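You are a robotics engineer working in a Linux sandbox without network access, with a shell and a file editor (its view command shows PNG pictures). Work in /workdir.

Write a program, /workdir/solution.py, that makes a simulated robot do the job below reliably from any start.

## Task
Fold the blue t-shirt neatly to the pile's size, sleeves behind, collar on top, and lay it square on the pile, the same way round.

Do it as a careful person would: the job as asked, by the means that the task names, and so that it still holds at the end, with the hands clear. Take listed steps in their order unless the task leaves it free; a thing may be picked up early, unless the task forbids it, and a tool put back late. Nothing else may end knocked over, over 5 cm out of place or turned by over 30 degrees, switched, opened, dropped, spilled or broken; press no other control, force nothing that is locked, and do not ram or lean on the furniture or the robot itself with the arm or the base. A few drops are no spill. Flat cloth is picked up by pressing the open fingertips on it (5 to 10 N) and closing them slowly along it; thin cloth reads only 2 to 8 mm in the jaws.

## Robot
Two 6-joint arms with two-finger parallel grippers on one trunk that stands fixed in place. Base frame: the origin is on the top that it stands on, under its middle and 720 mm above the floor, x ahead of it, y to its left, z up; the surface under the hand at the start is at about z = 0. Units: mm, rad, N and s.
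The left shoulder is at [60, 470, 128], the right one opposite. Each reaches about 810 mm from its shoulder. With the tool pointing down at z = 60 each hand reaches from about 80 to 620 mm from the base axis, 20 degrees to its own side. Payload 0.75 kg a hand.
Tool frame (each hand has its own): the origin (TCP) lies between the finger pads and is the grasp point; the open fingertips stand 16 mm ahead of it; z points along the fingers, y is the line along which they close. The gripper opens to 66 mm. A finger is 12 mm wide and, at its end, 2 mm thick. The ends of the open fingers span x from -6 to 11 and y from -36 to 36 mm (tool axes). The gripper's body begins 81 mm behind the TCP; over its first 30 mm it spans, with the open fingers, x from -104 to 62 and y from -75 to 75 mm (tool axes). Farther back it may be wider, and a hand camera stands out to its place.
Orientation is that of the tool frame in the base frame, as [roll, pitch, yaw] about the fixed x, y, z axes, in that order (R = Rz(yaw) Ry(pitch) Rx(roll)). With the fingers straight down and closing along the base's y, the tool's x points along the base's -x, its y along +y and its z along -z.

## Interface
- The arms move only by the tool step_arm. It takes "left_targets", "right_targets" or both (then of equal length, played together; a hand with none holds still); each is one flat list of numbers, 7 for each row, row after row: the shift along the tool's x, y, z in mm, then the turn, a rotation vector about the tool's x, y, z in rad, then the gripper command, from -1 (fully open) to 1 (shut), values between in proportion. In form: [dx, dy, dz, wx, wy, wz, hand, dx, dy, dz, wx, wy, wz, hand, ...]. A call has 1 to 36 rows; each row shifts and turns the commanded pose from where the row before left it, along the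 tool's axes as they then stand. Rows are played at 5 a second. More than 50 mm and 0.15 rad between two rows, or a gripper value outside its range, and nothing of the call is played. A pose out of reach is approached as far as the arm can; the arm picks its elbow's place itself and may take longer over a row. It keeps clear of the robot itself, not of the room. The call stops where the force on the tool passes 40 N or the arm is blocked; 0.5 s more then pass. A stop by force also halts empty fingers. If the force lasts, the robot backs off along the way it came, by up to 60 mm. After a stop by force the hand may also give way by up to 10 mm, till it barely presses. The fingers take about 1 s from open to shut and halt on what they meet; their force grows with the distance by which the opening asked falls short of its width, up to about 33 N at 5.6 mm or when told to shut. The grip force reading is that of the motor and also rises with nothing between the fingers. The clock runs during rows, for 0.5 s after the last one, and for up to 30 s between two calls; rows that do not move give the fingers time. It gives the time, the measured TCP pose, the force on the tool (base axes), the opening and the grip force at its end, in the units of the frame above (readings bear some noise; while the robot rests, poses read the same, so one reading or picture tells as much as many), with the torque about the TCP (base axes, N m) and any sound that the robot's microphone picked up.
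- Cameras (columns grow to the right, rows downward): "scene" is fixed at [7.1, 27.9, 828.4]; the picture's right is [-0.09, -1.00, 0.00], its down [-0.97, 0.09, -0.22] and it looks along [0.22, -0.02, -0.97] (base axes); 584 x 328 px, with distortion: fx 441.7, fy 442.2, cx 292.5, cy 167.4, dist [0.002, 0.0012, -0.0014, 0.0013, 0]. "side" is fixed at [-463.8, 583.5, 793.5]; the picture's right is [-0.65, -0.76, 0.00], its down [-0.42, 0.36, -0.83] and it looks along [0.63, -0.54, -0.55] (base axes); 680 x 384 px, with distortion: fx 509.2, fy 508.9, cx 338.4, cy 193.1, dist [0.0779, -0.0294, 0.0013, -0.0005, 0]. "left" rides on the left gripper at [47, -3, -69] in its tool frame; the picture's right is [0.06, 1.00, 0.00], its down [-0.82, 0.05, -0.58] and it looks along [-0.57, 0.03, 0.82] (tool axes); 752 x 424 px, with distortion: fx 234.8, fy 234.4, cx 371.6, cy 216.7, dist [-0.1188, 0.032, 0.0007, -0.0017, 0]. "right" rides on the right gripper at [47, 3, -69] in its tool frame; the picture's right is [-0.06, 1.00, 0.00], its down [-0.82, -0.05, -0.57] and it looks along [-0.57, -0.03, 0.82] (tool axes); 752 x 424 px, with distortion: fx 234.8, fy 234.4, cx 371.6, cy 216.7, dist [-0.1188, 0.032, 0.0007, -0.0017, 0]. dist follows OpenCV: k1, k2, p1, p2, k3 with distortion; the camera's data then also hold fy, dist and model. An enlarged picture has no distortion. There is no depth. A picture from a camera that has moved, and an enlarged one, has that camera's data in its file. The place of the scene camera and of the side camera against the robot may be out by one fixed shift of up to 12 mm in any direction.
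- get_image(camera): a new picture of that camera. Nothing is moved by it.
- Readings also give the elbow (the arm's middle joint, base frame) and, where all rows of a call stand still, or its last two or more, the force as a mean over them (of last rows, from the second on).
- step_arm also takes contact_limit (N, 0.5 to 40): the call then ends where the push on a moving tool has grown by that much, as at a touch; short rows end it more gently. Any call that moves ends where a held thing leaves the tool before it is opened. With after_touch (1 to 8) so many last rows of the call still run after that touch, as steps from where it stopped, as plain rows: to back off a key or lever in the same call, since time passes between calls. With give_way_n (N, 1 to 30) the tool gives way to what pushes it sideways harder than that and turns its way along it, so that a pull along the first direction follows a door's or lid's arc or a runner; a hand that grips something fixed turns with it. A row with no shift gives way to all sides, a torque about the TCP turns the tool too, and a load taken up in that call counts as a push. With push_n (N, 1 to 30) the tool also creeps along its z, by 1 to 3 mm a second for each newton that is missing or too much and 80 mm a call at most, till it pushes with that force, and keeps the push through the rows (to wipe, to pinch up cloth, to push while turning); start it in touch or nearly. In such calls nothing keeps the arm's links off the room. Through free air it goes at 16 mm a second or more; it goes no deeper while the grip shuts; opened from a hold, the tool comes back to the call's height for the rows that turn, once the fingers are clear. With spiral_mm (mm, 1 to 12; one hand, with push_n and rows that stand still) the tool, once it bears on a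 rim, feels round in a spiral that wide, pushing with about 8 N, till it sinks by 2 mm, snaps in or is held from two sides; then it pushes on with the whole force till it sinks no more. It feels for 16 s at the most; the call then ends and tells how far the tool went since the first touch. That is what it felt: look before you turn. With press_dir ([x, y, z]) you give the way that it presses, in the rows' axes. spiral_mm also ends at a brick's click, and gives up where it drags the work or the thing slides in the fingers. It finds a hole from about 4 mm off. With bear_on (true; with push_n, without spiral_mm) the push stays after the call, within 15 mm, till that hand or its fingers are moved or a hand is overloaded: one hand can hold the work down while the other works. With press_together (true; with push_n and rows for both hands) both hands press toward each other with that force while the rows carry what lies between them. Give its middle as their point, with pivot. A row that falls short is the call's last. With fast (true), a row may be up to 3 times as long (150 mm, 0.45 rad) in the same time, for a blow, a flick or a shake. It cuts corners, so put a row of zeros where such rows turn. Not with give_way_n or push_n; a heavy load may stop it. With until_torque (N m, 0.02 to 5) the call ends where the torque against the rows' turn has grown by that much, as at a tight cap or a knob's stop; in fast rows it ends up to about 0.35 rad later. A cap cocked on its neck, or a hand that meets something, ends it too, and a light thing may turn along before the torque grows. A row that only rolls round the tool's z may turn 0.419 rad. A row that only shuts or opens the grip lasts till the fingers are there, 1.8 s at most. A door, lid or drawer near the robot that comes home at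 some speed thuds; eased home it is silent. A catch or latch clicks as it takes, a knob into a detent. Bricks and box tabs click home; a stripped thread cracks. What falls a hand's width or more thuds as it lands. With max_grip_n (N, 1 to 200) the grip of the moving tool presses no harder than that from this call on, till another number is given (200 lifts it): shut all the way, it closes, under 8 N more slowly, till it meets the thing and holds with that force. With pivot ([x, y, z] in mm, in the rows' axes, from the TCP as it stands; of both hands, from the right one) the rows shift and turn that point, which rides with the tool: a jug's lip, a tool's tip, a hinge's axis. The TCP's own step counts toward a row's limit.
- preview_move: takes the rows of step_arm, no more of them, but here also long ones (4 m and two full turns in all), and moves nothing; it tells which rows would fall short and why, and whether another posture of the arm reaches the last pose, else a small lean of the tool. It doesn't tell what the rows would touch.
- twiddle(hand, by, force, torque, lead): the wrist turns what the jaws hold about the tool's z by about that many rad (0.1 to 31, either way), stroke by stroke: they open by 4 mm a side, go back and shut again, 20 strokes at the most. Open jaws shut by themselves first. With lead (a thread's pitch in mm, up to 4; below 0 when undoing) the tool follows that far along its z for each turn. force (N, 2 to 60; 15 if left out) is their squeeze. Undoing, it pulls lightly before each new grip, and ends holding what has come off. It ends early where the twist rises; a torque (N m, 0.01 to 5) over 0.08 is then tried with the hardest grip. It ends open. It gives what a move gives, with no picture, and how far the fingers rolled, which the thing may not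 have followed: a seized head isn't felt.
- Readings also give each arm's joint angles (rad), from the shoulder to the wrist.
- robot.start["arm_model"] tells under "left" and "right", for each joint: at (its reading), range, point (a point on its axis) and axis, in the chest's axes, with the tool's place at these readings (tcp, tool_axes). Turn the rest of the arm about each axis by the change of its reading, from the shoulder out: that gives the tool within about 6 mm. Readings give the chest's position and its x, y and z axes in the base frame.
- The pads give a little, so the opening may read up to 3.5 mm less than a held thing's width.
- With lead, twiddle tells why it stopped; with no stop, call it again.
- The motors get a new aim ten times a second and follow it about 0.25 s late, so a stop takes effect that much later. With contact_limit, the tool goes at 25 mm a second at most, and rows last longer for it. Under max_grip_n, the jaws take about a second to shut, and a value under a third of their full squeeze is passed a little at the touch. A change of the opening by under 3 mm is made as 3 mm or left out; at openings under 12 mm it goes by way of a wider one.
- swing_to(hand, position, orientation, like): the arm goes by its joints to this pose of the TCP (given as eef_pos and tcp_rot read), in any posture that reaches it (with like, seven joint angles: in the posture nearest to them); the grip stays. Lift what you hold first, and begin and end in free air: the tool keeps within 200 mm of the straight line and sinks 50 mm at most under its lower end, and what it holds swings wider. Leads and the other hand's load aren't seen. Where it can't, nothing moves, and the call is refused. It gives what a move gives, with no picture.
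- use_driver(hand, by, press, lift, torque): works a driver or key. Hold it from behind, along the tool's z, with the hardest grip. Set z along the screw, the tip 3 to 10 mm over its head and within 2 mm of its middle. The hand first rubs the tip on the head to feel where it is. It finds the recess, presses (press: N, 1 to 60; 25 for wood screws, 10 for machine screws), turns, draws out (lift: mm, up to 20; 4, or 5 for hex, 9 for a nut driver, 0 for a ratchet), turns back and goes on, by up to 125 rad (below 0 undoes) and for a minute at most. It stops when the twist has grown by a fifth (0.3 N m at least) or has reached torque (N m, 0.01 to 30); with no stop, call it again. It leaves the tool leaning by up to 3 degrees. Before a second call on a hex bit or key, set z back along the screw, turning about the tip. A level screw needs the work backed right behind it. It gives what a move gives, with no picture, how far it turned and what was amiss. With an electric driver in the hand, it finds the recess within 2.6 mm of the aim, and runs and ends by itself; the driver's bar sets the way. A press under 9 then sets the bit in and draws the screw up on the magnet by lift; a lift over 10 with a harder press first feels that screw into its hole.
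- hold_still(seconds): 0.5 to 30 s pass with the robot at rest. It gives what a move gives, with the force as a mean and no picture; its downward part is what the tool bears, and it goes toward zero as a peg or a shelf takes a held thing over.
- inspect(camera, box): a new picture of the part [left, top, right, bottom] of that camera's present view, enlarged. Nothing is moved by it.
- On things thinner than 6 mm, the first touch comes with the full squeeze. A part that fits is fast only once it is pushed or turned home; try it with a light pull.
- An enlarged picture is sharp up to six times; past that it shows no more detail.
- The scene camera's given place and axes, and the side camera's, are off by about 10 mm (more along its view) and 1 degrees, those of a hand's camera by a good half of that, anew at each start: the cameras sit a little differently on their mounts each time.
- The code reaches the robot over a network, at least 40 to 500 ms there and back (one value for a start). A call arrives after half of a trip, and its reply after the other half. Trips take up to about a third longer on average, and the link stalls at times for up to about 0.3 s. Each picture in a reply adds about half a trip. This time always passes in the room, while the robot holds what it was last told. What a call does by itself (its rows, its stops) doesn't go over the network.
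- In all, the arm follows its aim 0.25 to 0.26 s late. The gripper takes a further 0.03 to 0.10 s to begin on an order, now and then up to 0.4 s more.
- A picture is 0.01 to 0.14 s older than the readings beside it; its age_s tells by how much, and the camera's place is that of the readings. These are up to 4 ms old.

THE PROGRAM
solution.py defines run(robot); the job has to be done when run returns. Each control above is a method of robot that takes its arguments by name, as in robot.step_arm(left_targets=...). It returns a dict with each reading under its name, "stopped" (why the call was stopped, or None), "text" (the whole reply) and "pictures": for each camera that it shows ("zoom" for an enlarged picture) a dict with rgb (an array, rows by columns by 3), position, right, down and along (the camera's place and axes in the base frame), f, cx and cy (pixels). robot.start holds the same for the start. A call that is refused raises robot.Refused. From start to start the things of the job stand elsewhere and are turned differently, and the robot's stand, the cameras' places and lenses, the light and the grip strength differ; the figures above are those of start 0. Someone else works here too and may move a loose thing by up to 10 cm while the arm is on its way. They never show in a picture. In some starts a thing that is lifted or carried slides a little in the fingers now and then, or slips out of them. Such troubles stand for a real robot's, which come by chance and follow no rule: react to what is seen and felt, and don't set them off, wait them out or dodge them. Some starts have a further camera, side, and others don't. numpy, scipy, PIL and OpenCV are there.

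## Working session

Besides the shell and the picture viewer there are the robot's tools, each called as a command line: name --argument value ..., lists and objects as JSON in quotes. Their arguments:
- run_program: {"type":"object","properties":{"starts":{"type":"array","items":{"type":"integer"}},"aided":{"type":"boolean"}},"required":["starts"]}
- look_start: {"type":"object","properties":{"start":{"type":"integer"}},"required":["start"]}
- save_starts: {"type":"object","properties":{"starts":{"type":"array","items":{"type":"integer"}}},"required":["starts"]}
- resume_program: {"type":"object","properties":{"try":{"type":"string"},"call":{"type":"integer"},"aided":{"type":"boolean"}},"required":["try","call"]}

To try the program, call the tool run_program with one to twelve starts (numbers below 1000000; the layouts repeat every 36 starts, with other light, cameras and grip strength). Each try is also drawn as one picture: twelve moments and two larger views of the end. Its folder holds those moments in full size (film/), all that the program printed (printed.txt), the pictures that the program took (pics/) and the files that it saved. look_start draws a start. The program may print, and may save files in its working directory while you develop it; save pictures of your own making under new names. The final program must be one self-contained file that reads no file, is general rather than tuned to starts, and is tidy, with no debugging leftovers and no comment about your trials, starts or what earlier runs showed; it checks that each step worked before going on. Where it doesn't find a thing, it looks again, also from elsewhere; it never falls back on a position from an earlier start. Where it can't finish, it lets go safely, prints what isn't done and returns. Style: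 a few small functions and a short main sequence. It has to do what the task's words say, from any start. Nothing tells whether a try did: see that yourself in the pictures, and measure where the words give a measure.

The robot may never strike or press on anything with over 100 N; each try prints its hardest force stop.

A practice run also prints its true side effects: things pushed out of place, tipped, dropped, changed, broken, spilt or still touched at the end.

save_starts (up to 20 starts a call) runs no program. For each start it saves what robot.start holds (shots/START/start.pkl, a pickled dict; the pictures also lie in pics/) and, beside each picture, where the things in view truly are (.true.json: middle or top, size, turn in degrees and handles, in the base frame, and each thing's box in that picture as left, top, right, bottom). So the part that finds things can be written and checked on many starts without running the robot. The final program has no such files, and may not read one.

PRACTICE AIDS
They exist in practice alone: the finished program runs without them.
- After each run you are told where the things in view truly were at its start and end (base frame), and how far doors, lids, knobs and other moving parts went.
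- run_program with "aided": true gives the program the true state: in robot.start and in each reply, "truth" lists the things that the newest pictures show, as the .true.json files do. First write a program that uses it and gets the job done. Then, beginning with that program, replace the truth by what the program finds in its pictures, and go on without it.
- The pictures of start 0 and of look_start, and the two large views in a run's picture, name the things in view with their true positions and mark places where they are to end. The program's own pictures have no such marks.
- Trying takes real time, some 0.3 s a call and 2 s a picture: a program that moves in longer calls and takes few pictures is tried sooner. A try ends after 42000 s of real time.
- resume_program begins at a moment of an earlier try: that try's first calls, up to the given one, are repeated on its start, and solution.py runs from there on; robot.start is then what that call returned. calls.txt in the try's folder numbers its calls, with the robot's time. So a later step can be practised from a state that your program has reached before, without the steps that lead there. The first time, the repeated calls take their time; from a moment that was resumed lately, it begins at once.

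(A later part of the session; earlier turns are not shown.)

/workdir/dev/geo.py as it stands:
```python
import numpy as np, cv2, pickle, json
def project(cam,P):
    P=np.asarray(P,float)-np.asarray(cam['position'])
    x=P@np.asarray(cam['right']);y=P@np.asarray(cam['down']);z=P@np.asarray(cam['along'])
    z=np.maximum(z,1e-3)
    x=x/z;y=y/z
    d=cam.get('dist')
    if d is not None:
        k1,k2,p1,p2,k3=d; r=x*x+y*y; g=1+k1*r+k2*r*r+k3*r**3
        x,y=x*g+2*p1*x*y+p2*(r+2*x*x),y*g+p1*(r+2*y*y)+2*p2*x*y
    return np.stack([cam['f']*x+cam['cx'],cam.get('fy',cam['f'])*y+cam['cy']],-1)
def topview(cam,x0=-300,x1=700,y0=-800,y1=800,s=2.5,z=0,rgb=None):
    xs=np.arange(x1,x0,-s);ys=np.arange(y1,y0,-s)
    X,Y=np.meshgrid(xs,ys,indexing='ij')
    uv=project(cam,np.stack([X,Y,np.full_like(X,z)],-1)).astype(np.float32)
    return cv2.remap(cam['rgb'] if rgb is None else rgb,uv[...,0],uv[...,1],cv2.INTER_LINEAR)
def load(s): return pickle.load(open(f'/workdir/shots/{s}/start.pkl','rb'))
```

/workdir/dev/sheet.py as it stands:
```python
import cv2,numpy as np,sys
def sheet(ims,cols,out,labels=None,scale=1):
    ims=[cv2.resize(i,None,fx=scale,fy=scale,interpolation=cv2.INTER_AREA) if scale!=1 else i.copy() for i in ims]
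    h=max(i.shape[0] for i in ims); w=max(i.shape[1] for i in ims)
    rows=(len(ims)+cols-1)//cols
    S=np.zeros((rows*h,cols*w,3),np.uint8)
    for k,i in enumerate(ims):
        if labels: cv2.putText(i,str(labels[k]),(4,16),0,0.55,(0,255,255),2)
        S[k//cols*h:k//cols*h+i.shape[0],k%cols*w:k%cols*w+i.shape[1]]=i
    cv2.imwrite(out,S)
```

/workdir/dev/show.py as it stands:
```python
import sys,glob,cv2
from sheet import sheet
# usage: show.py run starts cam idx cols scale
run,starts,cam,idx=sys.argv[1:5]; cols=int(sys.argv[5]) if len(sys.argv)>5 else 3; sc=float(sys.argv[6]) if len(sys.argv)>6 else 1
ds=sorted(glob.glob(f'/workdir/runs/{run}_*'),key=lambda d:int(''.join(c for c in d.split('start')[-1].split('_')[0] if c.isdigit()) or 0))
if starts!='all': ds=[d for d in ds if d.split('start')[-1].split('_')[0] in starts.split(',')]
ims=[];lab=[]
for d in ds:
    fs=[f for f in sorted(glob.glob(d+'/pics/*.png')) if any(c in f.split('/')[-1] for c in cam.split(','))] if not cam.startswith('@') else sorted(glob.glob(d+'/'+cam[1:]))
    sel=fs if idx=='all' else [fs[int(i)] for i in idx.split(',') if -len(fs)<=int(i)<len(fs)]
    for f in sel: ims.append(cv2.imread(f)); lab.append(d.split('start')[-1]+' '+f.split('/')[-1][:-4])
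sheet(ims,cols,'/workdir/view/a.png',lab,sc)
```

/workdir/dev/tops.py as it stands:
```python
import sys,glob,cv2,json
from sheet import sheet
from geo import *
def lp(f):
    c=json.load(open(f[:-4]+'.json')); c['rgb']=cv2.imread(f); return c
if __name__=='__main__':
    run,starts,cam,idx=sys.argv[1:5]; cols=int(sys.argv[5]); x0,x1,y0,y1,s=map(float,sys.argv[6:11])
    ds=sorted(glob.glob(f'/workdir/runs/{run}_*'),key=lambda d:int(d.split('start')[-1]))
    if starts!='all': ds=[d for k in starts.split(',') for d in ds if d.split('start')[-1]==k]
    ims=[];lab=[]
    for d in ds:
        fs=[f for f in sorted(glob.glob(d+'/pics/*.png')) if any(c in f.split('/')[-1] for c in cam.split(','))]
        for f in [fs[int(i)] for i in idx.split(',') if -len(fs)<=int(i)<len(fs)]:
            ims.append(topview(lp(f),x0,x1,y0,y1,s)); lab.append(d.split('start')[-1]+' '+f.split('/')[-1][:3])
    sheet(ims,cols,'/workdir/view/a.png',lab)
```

View /workdir/view/a.png

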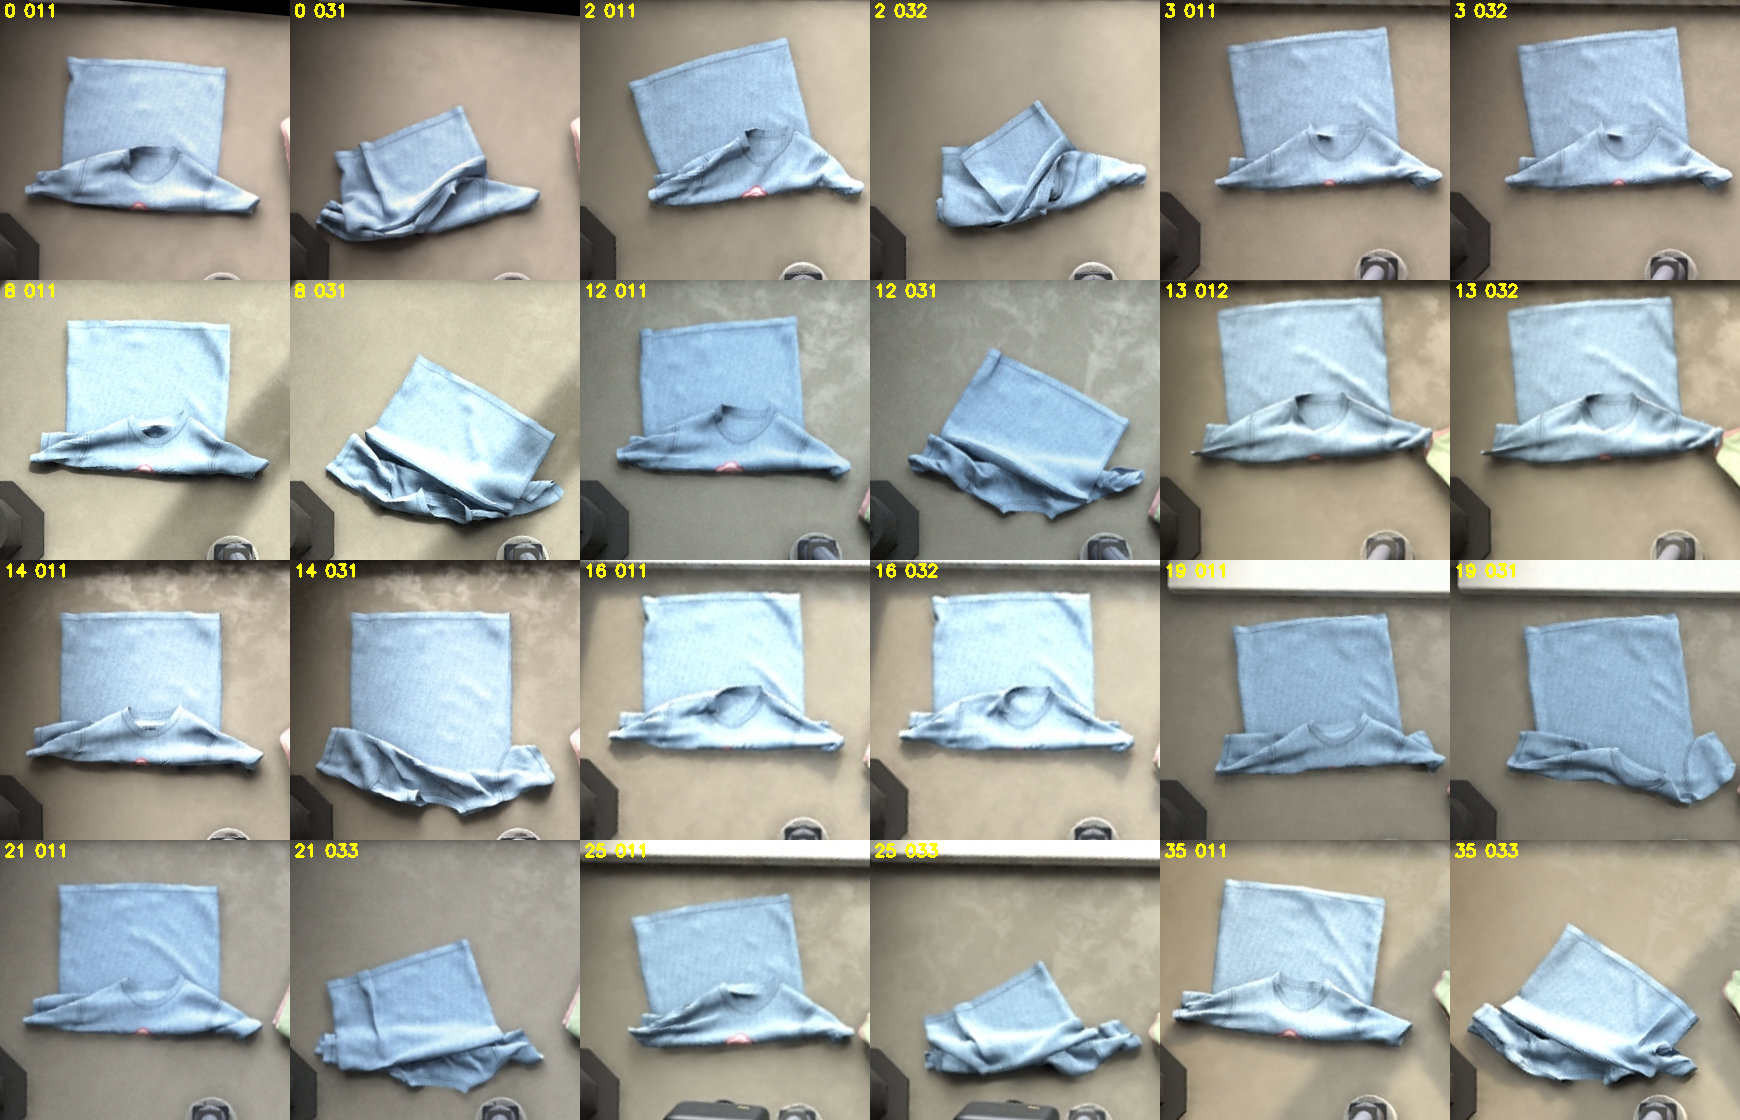

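```bash
cd /workdir
cd dev; python3 - <<'E'
from geo import *
from sheet import *
ims=[]
for s,c in ((0,'side'),(3,'side'),(19,'side'),(13,'side'),(3,'scene'),(18,'scene')):
    p=load(s)['pictures'][c]; im=p['rgb'][...,::-1].copy()
    for z in range(0,800,100):
        for x,col in ((0,(0,0,255)),(-100,(0,255,0)),(-200,(255,255,0))):
            u=project(p,[x,0,z]); cv2.circle(im,tuple(int(v) for v in u),2,col,-1)
    ims.append(im)
sheet(ims,3,'../view/a.png',scale=0.85)
E
```

```text
(no output)
```

View /workdir/view/a.png

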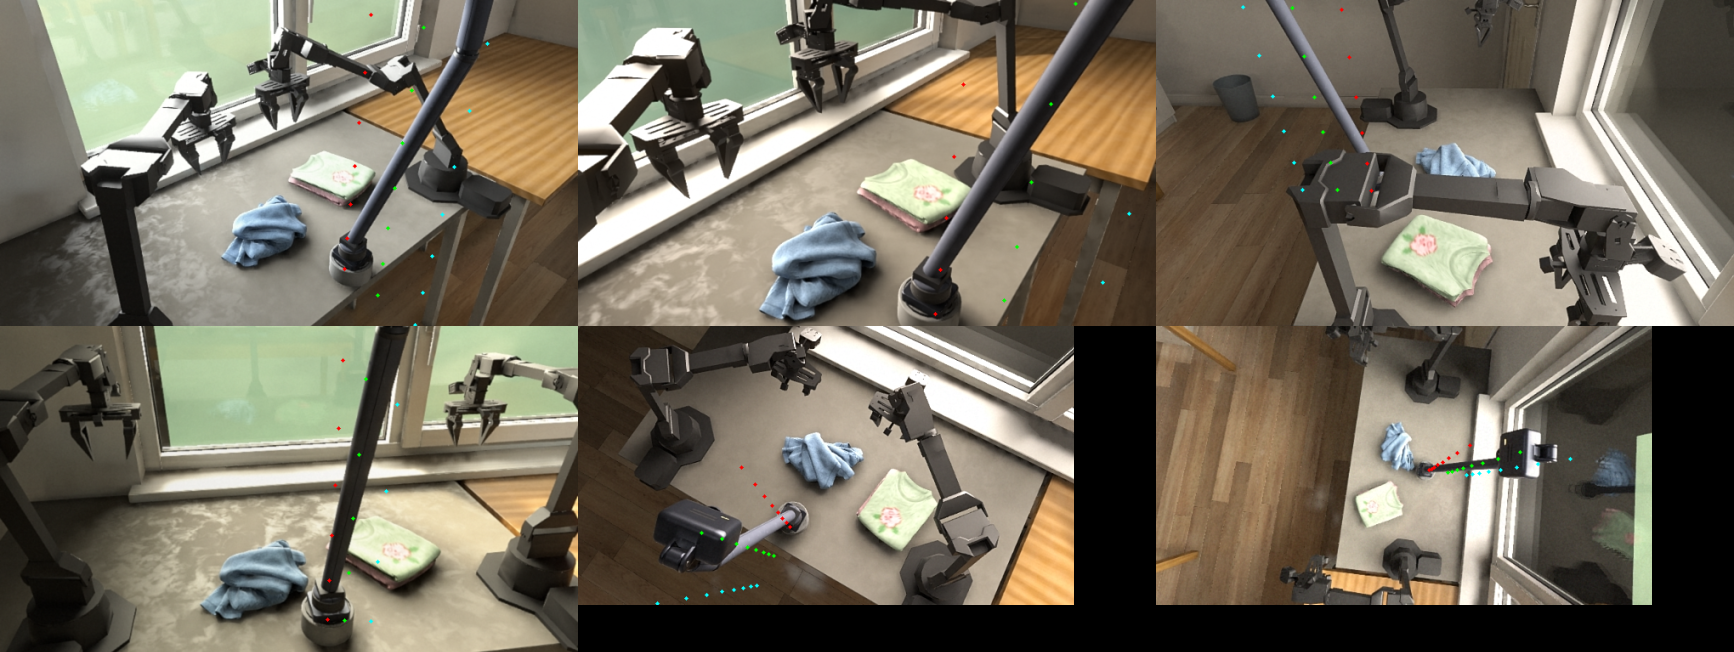

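```bash
cd /workdir; ls; ls dev runs; cat dev/lib0.py
```

```text
dev
pics
runs
shots
solution.py
start0
view
dev:
e2.py
e3.py
e4.py
e5.py
first.py
geo.py
grips.py
kin.py
lib0.py
sheet.py
show.py
tops.py

runs:
003_start0
004_start0
004_start3
004_start9
005_start0
005_start1
005_start10
005_start14
005_start2
005_start20
005_start26
005_start3
005_start4
005_start6
005_start8
005_start9
006_start0
006_start12
006_start13
006_start14
006_start16
006_start19
006_start2
006_start21
006_start25
006_start3
006_start35
006_start8
007_start0
007_start12
007_start13
007_start14
007_start16
007_start19
007_start2
007_start21
007_start25
007_start3
007_start35
007_start8
import numpy as np, cv2, time, pickle
_LOG=open('log.txt','w')
def print(*a):
    _LOG.write(' '.join(map(str,a))+'\n'); _LOG.flush()
from scipy.spatial.transform import Rotation as Rot
HANDS=('left','right')
SH={'left':np.array([60.,470,128]),'right':np.array([60.,-470,128])}
def down(yaw=0.,tilt=0.,toward=0.):
    "fingers down, turned by yaw, then leaning by tilt so that they point toward the compass angle"
    return Rot.from_rotvec(tilt*np.array([np.sin(toward),-np.cos(toward),0])).as_matrix()@Rot.from_euler('z',yaw).as_matrix()@np.diag([-1.,1,-1])
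def radial(h,p): return np.arctan2(p[1]-SH[h][1],p[0]-SH[h][0])
def grip(w): return 1-w/33.
class Bot:
    def __init__(s,robot):
        s.robot=robot; s.r=robot.start; s.log=[]; s.truth=robot.start.get('truth'); s.T0=time.time()
        s.cmd={h:[s.pos(h),s.rot(h),-1. if s.r[h+'_gripper_width']>60 else 1. if s.r[h+'_grip_force']>10 else grip(s.r[h+'_gripper_width'])] for h in HANDS}
    def pos(s,h): return np.array(s.r[h+'_eef_pos'],float)
    def rot(s,h): return Rot.from_euler('xyz',s.r[h+'_tcp_rot']).as_matrix()
    def shirt(s): return [t for t in s.truth if 'blue' in t['name']][0]
    def note(s,tag,r,t0,hands=()):
        if r.get('truth'): s.truth=r['truth']
        print('%s wall %.0f clock %s %s'%(tag,time.time()-t0,r.get('clock'),(r['stopped'] or '')[:90]))
        for h in hands:
            e=Rot.from_matrix(s.rot(h)@s.cmd[h][1].T).as_rotvec()
            print('    %s cmd %s off %s rot %s F %s w %.1f gf %.0f'%(h[0],s.cmd[h][0].round(),(s.pos(h)-s.cmd[h][0]).round(1),np.degrees(e).round(1),r[h+'_force'],r[h+'_gripper_width'],r[h+'_grip_force']))
    def tell(s):
        t=s.shirt(); print('    TRUTH',t['own_corners'],'neck',t['neck'],'open',t['lies_open'],'top',t['top_z'])
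    def path(s,tag,pts,step=45,turn=0.14,**opts):
        "pts: list of dict hand->(p,R,g); optional keys n, step"
        hs=[h for h in HANDS if any(h in g for g in pts)]; rows={h:[] for h in hs}; poses={h:[] for h in hs}
        cur={h:list(s.cmd[h]) for h in hs}
        for g in pts:
            goal={h:[c if v is None else v for v,c in zip(g.get(h,(None,)*3),cur[h])] for h in hs}
            N=g.get('n',1)
            for h in hs:
                p,R,_=goal[h]
                N=max(N,int(np.ceil(np.linalg.norm(np.array(p)-cur[h][0])/g.get('step',step))),int(np.ceil(Rot.from_matrix(cur[h][1].T@R).magnitude()/turn)))
            for h in hs:
                p,R,gr=goal[h]; w=Rot.from_matrix(cur[h][1].T@R).as_rotvec()/N; d=(np.array(p)-cur[h][0])/N; Rc=cur[h][1]
                for i in range(N):
                    rows[h].append([*(Rc.T@d),*w,gr]); Rc=Rc@Rot.from_rotvec(w).as_matrix(); poses[h].append([cur[h][0]+d*(i+1),Rc,gr])
                cur[h]=[np.array(p,float),R,gr]
        n=len(rows[hs[0]])
        for a in range(0,n,36):
            t0=time.time(); b=min(n,a+36)
            s.r=s.robot.step_arm(**{h+'_targets':[float(x) for r in rows[h][a:b] for x in r] for h in hs},**opts)
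            for h in hs: s.cmd[h]=poses[h][b-1]
            s.note(tag,s.r,t0,hs)
            extra=s.r['text'].split('chest axes')[1].split('\n')[1:]
            if extra: print('    TEXT',' '.join(extra)[:300])
            if s.r['stopped']:
                for h in hs: s.cmd[h]=[s.pos(h),s.rot(h),s.cmd[h][2]]
                break
        s.log.append((tag,{k:v for k,v in s.r.items() if k not in('text','pictures')},{h:list(s.cmd[h]) for h in HANDS}))
        return s.r
    def move(s,tag,step=45,n=1,opts={},**g): return s.path(tag,[dict(g,n=n)],step,**opts)
    def pic(s,c,box=None):
        t0=time.time(); r=s.robot.get_image(camera=c) if box is None else s.robot.inspect(camera=c,box=[int(x) for x in box])
        if r.get('truth'): s.truth=r['truth']
        p=r['pictures'][c if box is None else 'zoom']
        s.log.append(('pic '+c,{k:v for k,v in p.items() if k!='rgb'},r.get('truth')))
        return p
    def save(s): pickle.dump(s.log,open('log.pkl','wb')); print('total wall %.0f'%(time.time()-s.T0), 'began',time.strftime('%H:%M:%S',time.gmtime(s.T0)))
def feasible(h,p,R):
    w=np.asarray(p,float)-200*R[:,2]-SH[h]; d=np.linalg.norm(w); r=np.hypot(*w[:2])
    if d>596: return False
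    q=np.arccos((d*d-306**2-300**2)/(2*306*300)); a=np.arctan2(r,w[2])-np.arctan2(300*np.sin(q),306+300*np.cos(q))+q
    f=np.array([*(w[:2]/r*np.sin(a)),np.cos(a)])
    return f@R[:,2]>np.cos(2.08)
def pose(h,p,yaw,lean=0.,roll=0.):
    R=down(yaw,lean,yaw)@Rot.from_euler('x',roll).as_matrix(); a=radial(h,p)
    for t in np.arange(0,1.6,0.02):
        Q=Rot.from_rotvec(t*np.array([np.sin(a),-np.cos(a),0])).as_matrix()@R
        if feasible(h,p,Q): return Q
    return Q
def near_yaw(h,p,yaw,period=np.pi):
    a=radial(h,p); return a+(yaw-a+period/2)%period-period/2
class Rig(Bot):
    "waypoints are [x,y,z,yaw,lean,grip]"
    def __init__(s,robot):
        Bot.__init__(s,robot); s.way={}
        for h in HANDS:
            R=s.rot(h); s.way[h]=np.array([*s.pos(h),np.arctan2(-R[0,1],R[1,1]),0,s.cmd[h][2],0])
    def go(s,tag,*legs,step=45,**opts):
        pts=[]
        for g in legs:
            hs=[h for h in HANDS if h in g]; st=g.get('step',step)
            goal={h:np.array([c if v is None else v for v,c in zip(list(g[h])+[None]*7,s.way[h])],float) for h in hs}
            N=max([g.get('n',1)]+[int(np.ceil(max(np.linalg.norm((goal[h]-s.way[h])[:3])/st,np.linalg.norm((goal[h]-s.way[h])[[3,4,6]])/0.12))) for h in hs])
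            for i in range(1,N+1):
                w={h:s.way[h]+(goal[h]-s.way[h])*i/N for h in hs}
                pts.append({h:(w[h][:3],pose(h,w[h][:3],w[h][3],w[h][4],w[h][6]),goal[h][5]) for h in hs})
            s.way.update(goal)
        return s.path(tag,pts,step=49,turn=0.148,**opts)
    def park(s,z=280):
        s.go('park',{h:[None,None,max(150,s.way[h][2]),None,None,-1] for h in HANDS},{h:[330,SH[h][1]*1.0,z,0,0,-1,0] for h in HANDS})
    def pinch(s,G,mode=0,z=14):
        "G: hand -> (xy, yaw, lean, width)"
        s.go('over',{h:[None,None,max(150,s.way[h][2])] for h in G},{h:[*G[h][0][:2],150,G[h][1],G[h][2],grip(G[h][3]),0] for h in G},{h:[None,None,32] for h in G},dict(step=9,**{h:[None,None,z] for h in G}))
        if mode==0: s.go('close',{h:[None]*5+[1] for h in G},max_grip_n=25)
        if mode==1: s.go('close',*[{h:[None,None,z+0.1*k,None,None,grip(G[h][3]*(1-k/5))] for h in G} for k in range(1,6)])
        if mode==2: s.go('close',dict(n=6,**{h:[None,None,z+2,None,None,1] for h in G}))
        if mode==3: s.go('close',dict(n=6,**{h:[None,None,z+2,None,None,1] for h in G}),max_grip_n=20)
    def drop(s,hs=HANDS,w=30):
        s.go('open',dict(n=3,**{h:[None,None,s.way[h][2]+1,None,None,grip(w)] for h in hs}),dict(step=25,**{h:[None,None,s.way[h][2]+50] for h in hs}),{h:[None,None,150] for h in hs})
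    def tip(s,h):
        w=s.r[h+'_gripper_width']/2+1
        return min((s.pos(h)+s.rot(h)@[x,y,16])[2] for x in(-6,11) for y in(-w,w))
    def look(s,cams=('scene','side')):
        for c in cams: s.pic(c)
        s.tell()
def which(b,table):
    c=np.array(b.shirt()['centre'][:2]); return min(table,key=lambda k:np.linalg.norm(c-table[k]))
LAYOUT={0: [229.0, 65.0], 1: [262.0, 71.0], 2: [245.0, 20.0], 3: [216.0, 14.0], 4: [202.0, -61.0], 5: [161.0, -160.0], 6: [249.0, 71.0], 7: [247.0, 34.0], 8: [259.0, 81.0], 9: [189.0, -71.0], 10: [193.0, -71.0], 11: [199.0, -123.0], 12: [253.0, 76.0], 13: [146.0, 108.0], 14: [200.0, 67.0], 15: [254.0, 67.0], 16: [158.0, 108.0], 17: [286.0, 87.0], 18: [160.0, -99.0], 19: [223.0, 117.0], 20: [230.0, -15.0], 21: [230.0, 61.0], 22: [285.0, 8.0], 23: [205.0, 48.0], 24: [260.0, 79.0], 25: [175.0, 124.0], 26: [175.0, -92.0], 27: [226.0, -88.0], 28: [178.0, -77.0], 29: [203.0, -7.0], 30: [230.0, -38.0], 31: [188.0, -22.0], 32: [210.0, -68.0], 33: [159.0, -124.0], 34: [190.0, 74.0], 35: [240.0, 9.0]}
```

```bash
cd /workdir/dev; cat first.py; echo ------; cat e4.py; echo ------; cat e5.py; echo -----; cat geo.py; echo ----; cat show.py tops.py grips.py; cat kin.py
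```

```text
def first(b,lay=0):
    t=b.shirt(); A,B=np.array(t['own_corners'][2:]); c=np.array(t['centre'])
    ex=(B-A); ex[2]=0; ex/=np.linalg.norm(ex); ey=np.array([-ex[1],ex[0],0])
    G={}
    for P,u,w in ((A+ex*8-ey*14,-ex,50),(B+ex*6-ey*10,ex,44)):
        h='left' if P[1]>c[1] else 'right'; G[h]=(P,np.arctan2(-u[1],-u[0]),0.3,w)
    b.go('pre',{h:[200,SH[h][1]*0.55,260,0,0] for h in HANDS})
    b.pinch(G)
    Y=140
    def hold(x,half,z,lean): return {h:[x,Y+s*half,z,-s*np.pi/2,lean] for h,s in (('left',1),('right',-1))}
    b.go('lift',dict(step=30,**{h:[None,None,100] for h in HANDS}),hold(300,160,280,0.5),hold(420,215,400,0.7),dict(step=25,**hold(510,234,360,0.6)),dict(step=15,**hold(520,234,320,0.6)))
    b.tell()
    if lay==0: b.go('lay',hold(430,234,260,0.6),hold(250,234,60,0.3),dict(step=20,**hold(205,234,22,0.2)),step=48)
    if lay==1: b.go('lay',hold(400,234,230,0.6),hold(250,234,60,0.3),dict(step=20,**hold(205,234,22,0.2)),step=25)
    if lay==2: b.path('lay',[{h:(w[:3],pose(h,w[:3],w[3],w[4]),1) for h,w in g.items()} for g in (hold(440,234,270,0.55),hold(350,234,180,0.45),hold(270,234,90,0.35),hold(235,234,50,0.3),hold(215,234,30,0.25),hold(205,234,22,0.2))],step=149,turn=0.44,fast=True); b.way.update({h:np.array([*w,1,0]) for h,w in hold(205,234,22,0.2).items()})
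    b.drop(); b.park(); b.look()
------
def run(robot):
    b=Rig(robot); t=b.shirt(); A,B=np.array(t['own_corners'][2:]); c=np.array(t['centre'])
    k=[0,2,3,8,12,13,14,16,19,21,25,35].index(which(b,LAYOUT)); var=k%3; mode=k//3
    print('variant',var,'mode',mode)
    ex=(B-A); ex[2]=0; ex/=np.linalg.norm(ex); ey=np.array([-ex[1],ex[0],0])
    G={}
    for P,u,w in ((A+ex*8-ey*14,-ex,50),(B+ex*6-ey*10,ex,44)):
        h='left' if P[1]>c[1] else 'right'; G[h]=(P,np.arctan2(-u[1],-u[0]),0.3,w)
    b.go('pre',{h:[200,SH[h][1]*0.55,260,0,0] for h in HANDS})
    b.pinch(G,mode)
    Y=150
    def hold(x,half,z,lean): return {h:[x,Y+s*half,z,-s*np.pi/2,lean] for h,s in (('left',1),('right',-1))}
    b.go('lift',dict(step=30,**{h:[None,None,100] for h in HANDS}),hold(300,160,280,0.5),hold(400,215,400,0.7),dict(step=25,**hold(480,232,340,0.6)))
    b.look()
    b.go('lay',hold(470,232,280,0.6),hold(250,232,50,0.3),dict(step=20,**hold(215,232,22,0.2)),step=35)
    b.drop(); b.park(); b.look()
    t=b.shirt(); H1,H2,A,B=np.array(t['own_corners']); N=np.array(t['neck']); u=(B-A); u[2]=0; u/=np.linalg.norm(u); v=np.array([u[1],-u[0],0]); a=np.arctan2(v[1],v[0])
    if var==0:
        d=(N-(A+B)/2)@v
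        b.pinch({'left':(N+v*10,a,0,50)},mode)
        b.go('unfold',{'left':[*(N-v*d*0.4)[:2],d*0.8+16]},{'left':[*(N-v*d*1.2)[:2],d*0.8+16]},{'left':[*(N-v*(d*2+10))[:2],24]},step=25)
        b.drop(['left'])
    if var==1:
        b.pinch({'left':(N+u*95-v*5,a,0,50),'right':(N-u*95-v*5,a,0,50)},mode)
        def hold(x,z,half=93): return {h:[x,Y+s*half,z,0,0] for h,s in (('left',1),('right',-1))}
        b.go('lift',hold(330,200),hold(420,440),step=35); b.look()
        b.go('lay',hold(470,380),hold(140,50),dict(step=20,**hold(110,22)),step=35)
        b.drop()
    if var==2:
        L,R=(H1,H2) if H1[1]>H2[1] else (H2,H1)
        b.pinch({'left':(L-u*15-v*8,a,0,50),'right':(R+u*15-v*8,a,0,50)},mode)
        half=np.linalg.norm(L-R)/2-15
        def hold(x,z): return {h:[x,Y+s*half,z,0,0] for h,s in (('left',1),('right',-1))}
        b.go('lift',hold(380,200),hold(250,440),step=35); b.look()
        b.go('lay',hold(170,380),hold(470,50),dict(step=20,**hold(500,22)),step=35)
        b.drop()
    b.park(); b.look()
    b.save()
------
def run(robot):
    b=Rig(robot)
    k=[0,2,3,8,12,13,14,16,19,21,25,35].index(which(b,LAYOUT)); roll=[0,0.12,0.25,0.6][k//3]; h0=[2,4,6][k%3]
    print('roll',roll,'h',h0)
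    first(b,(k+k//3)%3)
    t=b.shirt(); H1,H2,A,B=np.array(t['own_corners']); N=np.array(t['neck']); u=(B-A); u[2]=0; u/=np.linalg.norm(u); v=np.array([u[1],-u[0],0]); a=np.arctan2(u[1],u[0])
    w=50 if roll<0.5 else 26; d=(N-(A+B)/2)@v
    S={'left':1,'right':-1}; P={h:N+u*s*105+v*(-14+14-w/2*np.cos(roll)+16*np.sin(roll)) for h,s in S.items()}
    yaw={'left':a-np.pi,'right':a}; ro={}
    for h in S:
        R=pose(h,[*P[h][:2],20],yaw[h],0.25,roll); ro[h]=roll if R[:,2]@v<=0 else -roll
    b.go('over',{h:[*P[h][:2],150,yaw[h],0.25,grip(w),ro[h]] for h in S},{h:[None,None,48] for h in S})
    for h in S: b.pic(h)
    for it in range(2):
        b.go('down',dict(step=8,**{h:[None,None,b.way[h][2]-(b.tip(h)-h0-(0 if it else 5))] for h in S})); print('    tips',[round(b.tip(h),1) for h in S])
    if roll>0.5:
        b.go('slide',dict(step=8,**{h:[*(b.way[h][:3]-v*28)] for h in S})); print('    tips',[round(b.tip(h),1) for h in S])
    for h in S: b.pic(h)
    b.go('close',{h:[None]*5+[1] for h in S},max_grip_n=25); print('    tips',[round(b.tip(h),1) for h in S])
    for h in S: b.pic(h)
    Q={h:b.way[h][:3].copy() for h in S}; d=75
    b.go('unfold',{h:[*(Q[h]-v*d*0.4)[:2],d*0.8+16,None,None,None,0] for h in S},step=20); b.look(('side',))
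    b.go('unfold',{h:[*(Q[h]-v*d*1.2)[:2],d*0.7+16] for h in S},{h:[*(Q[h]-v*(d*2))[:2],24] for h in S},step=25)
    b.drop()
    b.park(); b.look()
    b.save()
-----
import numpy as np, cv2, pickle, json
def project(cam,P):
    P=np.asarray(P,float)-np.asarray(cam['position'])
    x=P@np.asarray(cam['right']);y=P@np.asarray(cam['down']);z=P@np.asarray(cam['along'])
    z=np.maximum(z,1e-3)
    x=x/z;y=y/z
    d=cam.get('dist')
    if d is not None:
        k1,k2,p1,p2,k3=d; r=x*x+y*y; g=1+k1*r+k2*r*r+k3*r**3
        x,y=x*g+2*p1*x*y+p2*(r+2*x*x),y*g+p1*(r+2*y*y)+2*p2*x*y
    return np.stack([cam['f']*x+cam['cx'],cam.get('fy',cam['f'])*y+cam['cy']],-1)
def topview(cam,x0=-300,x1=700,y0=-800,y1=800,s=2.5,z=0,rgb=None):
    xs=np.arange(x1,x0,-s);ys=np.arange(y1,y0,-s)
    X,Y=np.meshgrid(xs,ys,indexing='ij')
    uv=project(cam,np.stack([X,Y,np.full_like(X,z)],-1)).astype(np.float32)
    return cv2.remap(cam['rgb'] if rgb is None else rgb,uv[...,0],uv[...,1],cv2.INTER_LINEAR)
def load(s): return pickle.load(open(f'/workdir/shots/{s}/start.pkl','rb'))
----
import sys,glob,cv2
from sheet import sheet
# usage: show.py run starts cam idx cols scale
run,starts,cam,idx=sys.argv[1:5]; cols=int(sys.argv[5]) if len(sys.argv)>5 else 3; sc=float(sys.argv[6]) if len(sys.argv)>6 else 1
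ds=sorted(glob.glob(f'/workdir/runs/{run}_*'),key=lambda d:int(''.join(c for c in d.split('start')[-1].split('_')[0] if c.isdigit()) or 0))
if starts!='all': ds=[d for d in ds if d.split('start')[-1].split('_')[0] in starts.split(',')]
ims=[];lab=[]
for d in ds:
    fs=[f for f in sorted(glob.glob(d+'/pics/*.png')) if any(c in f.split('/')[-1] for c in cam.split(','))] if not cam.startswith('@') else sorted(glob.glob(d+'/'+cam[1:]))
    sel=fs if idx=='all' else [fs[int(i)] for i in idx.split(',') if -len(fs)<=int(i)<len(fs)]
    for f in sel: ims.append(cv2.imread(f)); lab.append(d.split('start')[-1]+' '+f.split('/')[-1][:-4])
sheet(ims,cols,'/workdir/view/a.png',lab,sc)
import sys,glob,cv2,json
from sheet import sheet
from geo import *
def lp(f):
    c=json.load(open(f[:-4]+'.json')); c['rgb']=cv2.imread(f); return c
if __name__=='__main__':
    run,starts,cam,idx=sys.argv[1:5]; cols=int(sys.argv[5]); x0,x1,y0,y1,s=map(float,sys.argv[6:11])
    ds=sorted(glob.glob(f'/workdir/runs/{run}_*'),key=lambda d:int(d.split('start')[-1]))
    if starts!='all': ds=[d for k in starts.split(',') for d in ds if d.split('start')[-1]==k]
    ims=[];lab=[]
    for d in ds:
        fs=[f for f in sorted(glob.glob(d+'/pics/*.png')) if any(c in f.split('/')[-1] for c in cam.split(','))]
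        for f in [fs[int(i)] for i in idx.split(',') if -len(fs)<=int(i)<len(fs)]:
            ims.append(topview(lp(f),x0,x1,y0,y1,s)); lab.append(d.split('start')[-1]+' '+f.split('/')[-1][:3])
    sheet(ims,cols,'/workdir/view/a.png',lab)
import pickle,glob,sys,os
for d in sorted(glob.glob(f'../runs/{sys.argv[1]}*'),key=lambda d:int(d.split('start')[-1])):
    if not os.path.exists(d+'/log.pkl'): print(d,'no log'); continue
    L=pickle.load(open(d+'/log.pkl','rb')); T=open(d+'/log.txt').read().split('\n')
    print(d.split('start')[-1],T[0][:20],T[-2][:15],end=' '); t=0
    for tag,r,_ in L:
        if tag.startswith('pic'): continue
        if tag in sys.argv[2:]: print('|%s %.1fs L%.1f/%.0f R%.1f/%.0f'%(tag[:2],r['clock']-t,r['left_gripper_width'],r['left_grip_force'],r['right_gripper_width'],r['right_grip_force']),end='')
        t=r['clock']
    print()
import numpy as np
from scipy.spatial.transform import Rotation as Rot
SH={'left':np.array([60.,470,128]),'right':np.array([60.,-470,128])}
U,F,T=305.9,300.0,199.8
def planar(r,z,tilt):
    """r: horizontal distance of TCP from shoulder, tilt outward from down; returns shoulder,elbow,wrist angles or None"""
    wr=r-T*np.sin(tilt); wz=z-128+T*np.cos(tilt); d=np.hypot(wr,wz)
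    if d>U+F-0.5: return None
    q=np.arccos((d*d-U*U-F*F)/(2*U*F))
    a=np.arctan2(wr,wz)-np.arctan2(F*np.sin(q),U+F*np.cos(q))  # upper arm from vertical
    w=np.pi-tilt-(a+q)
    return a-0.197,q+0.197,w
if __name__=='__main__':
    print(planar(np.hypot(249.3,299.6),229,0)); print(planar(np.hypot(218.4,302.8),384.9,0))
    print('min tilt (deg) for r (cols), z (rows)')
    rs=range(150,800,50); print('    ',*['%4d'%r for r in rs])
    for z in (20,60,120,200,300,400,450,500,550,600,650,700,750):
        row=[]
        for r in rs:
            for t in range(0,140):
                s=planar(r,z,np.radians(t))
                if s and s[2]<2.1 and 0.45<s[1]<3.0 and -1.7<s[0]<1.2: break
            else: t=-1
            row.append('%4d'%t)
        print('%4d'%z,*row)
```

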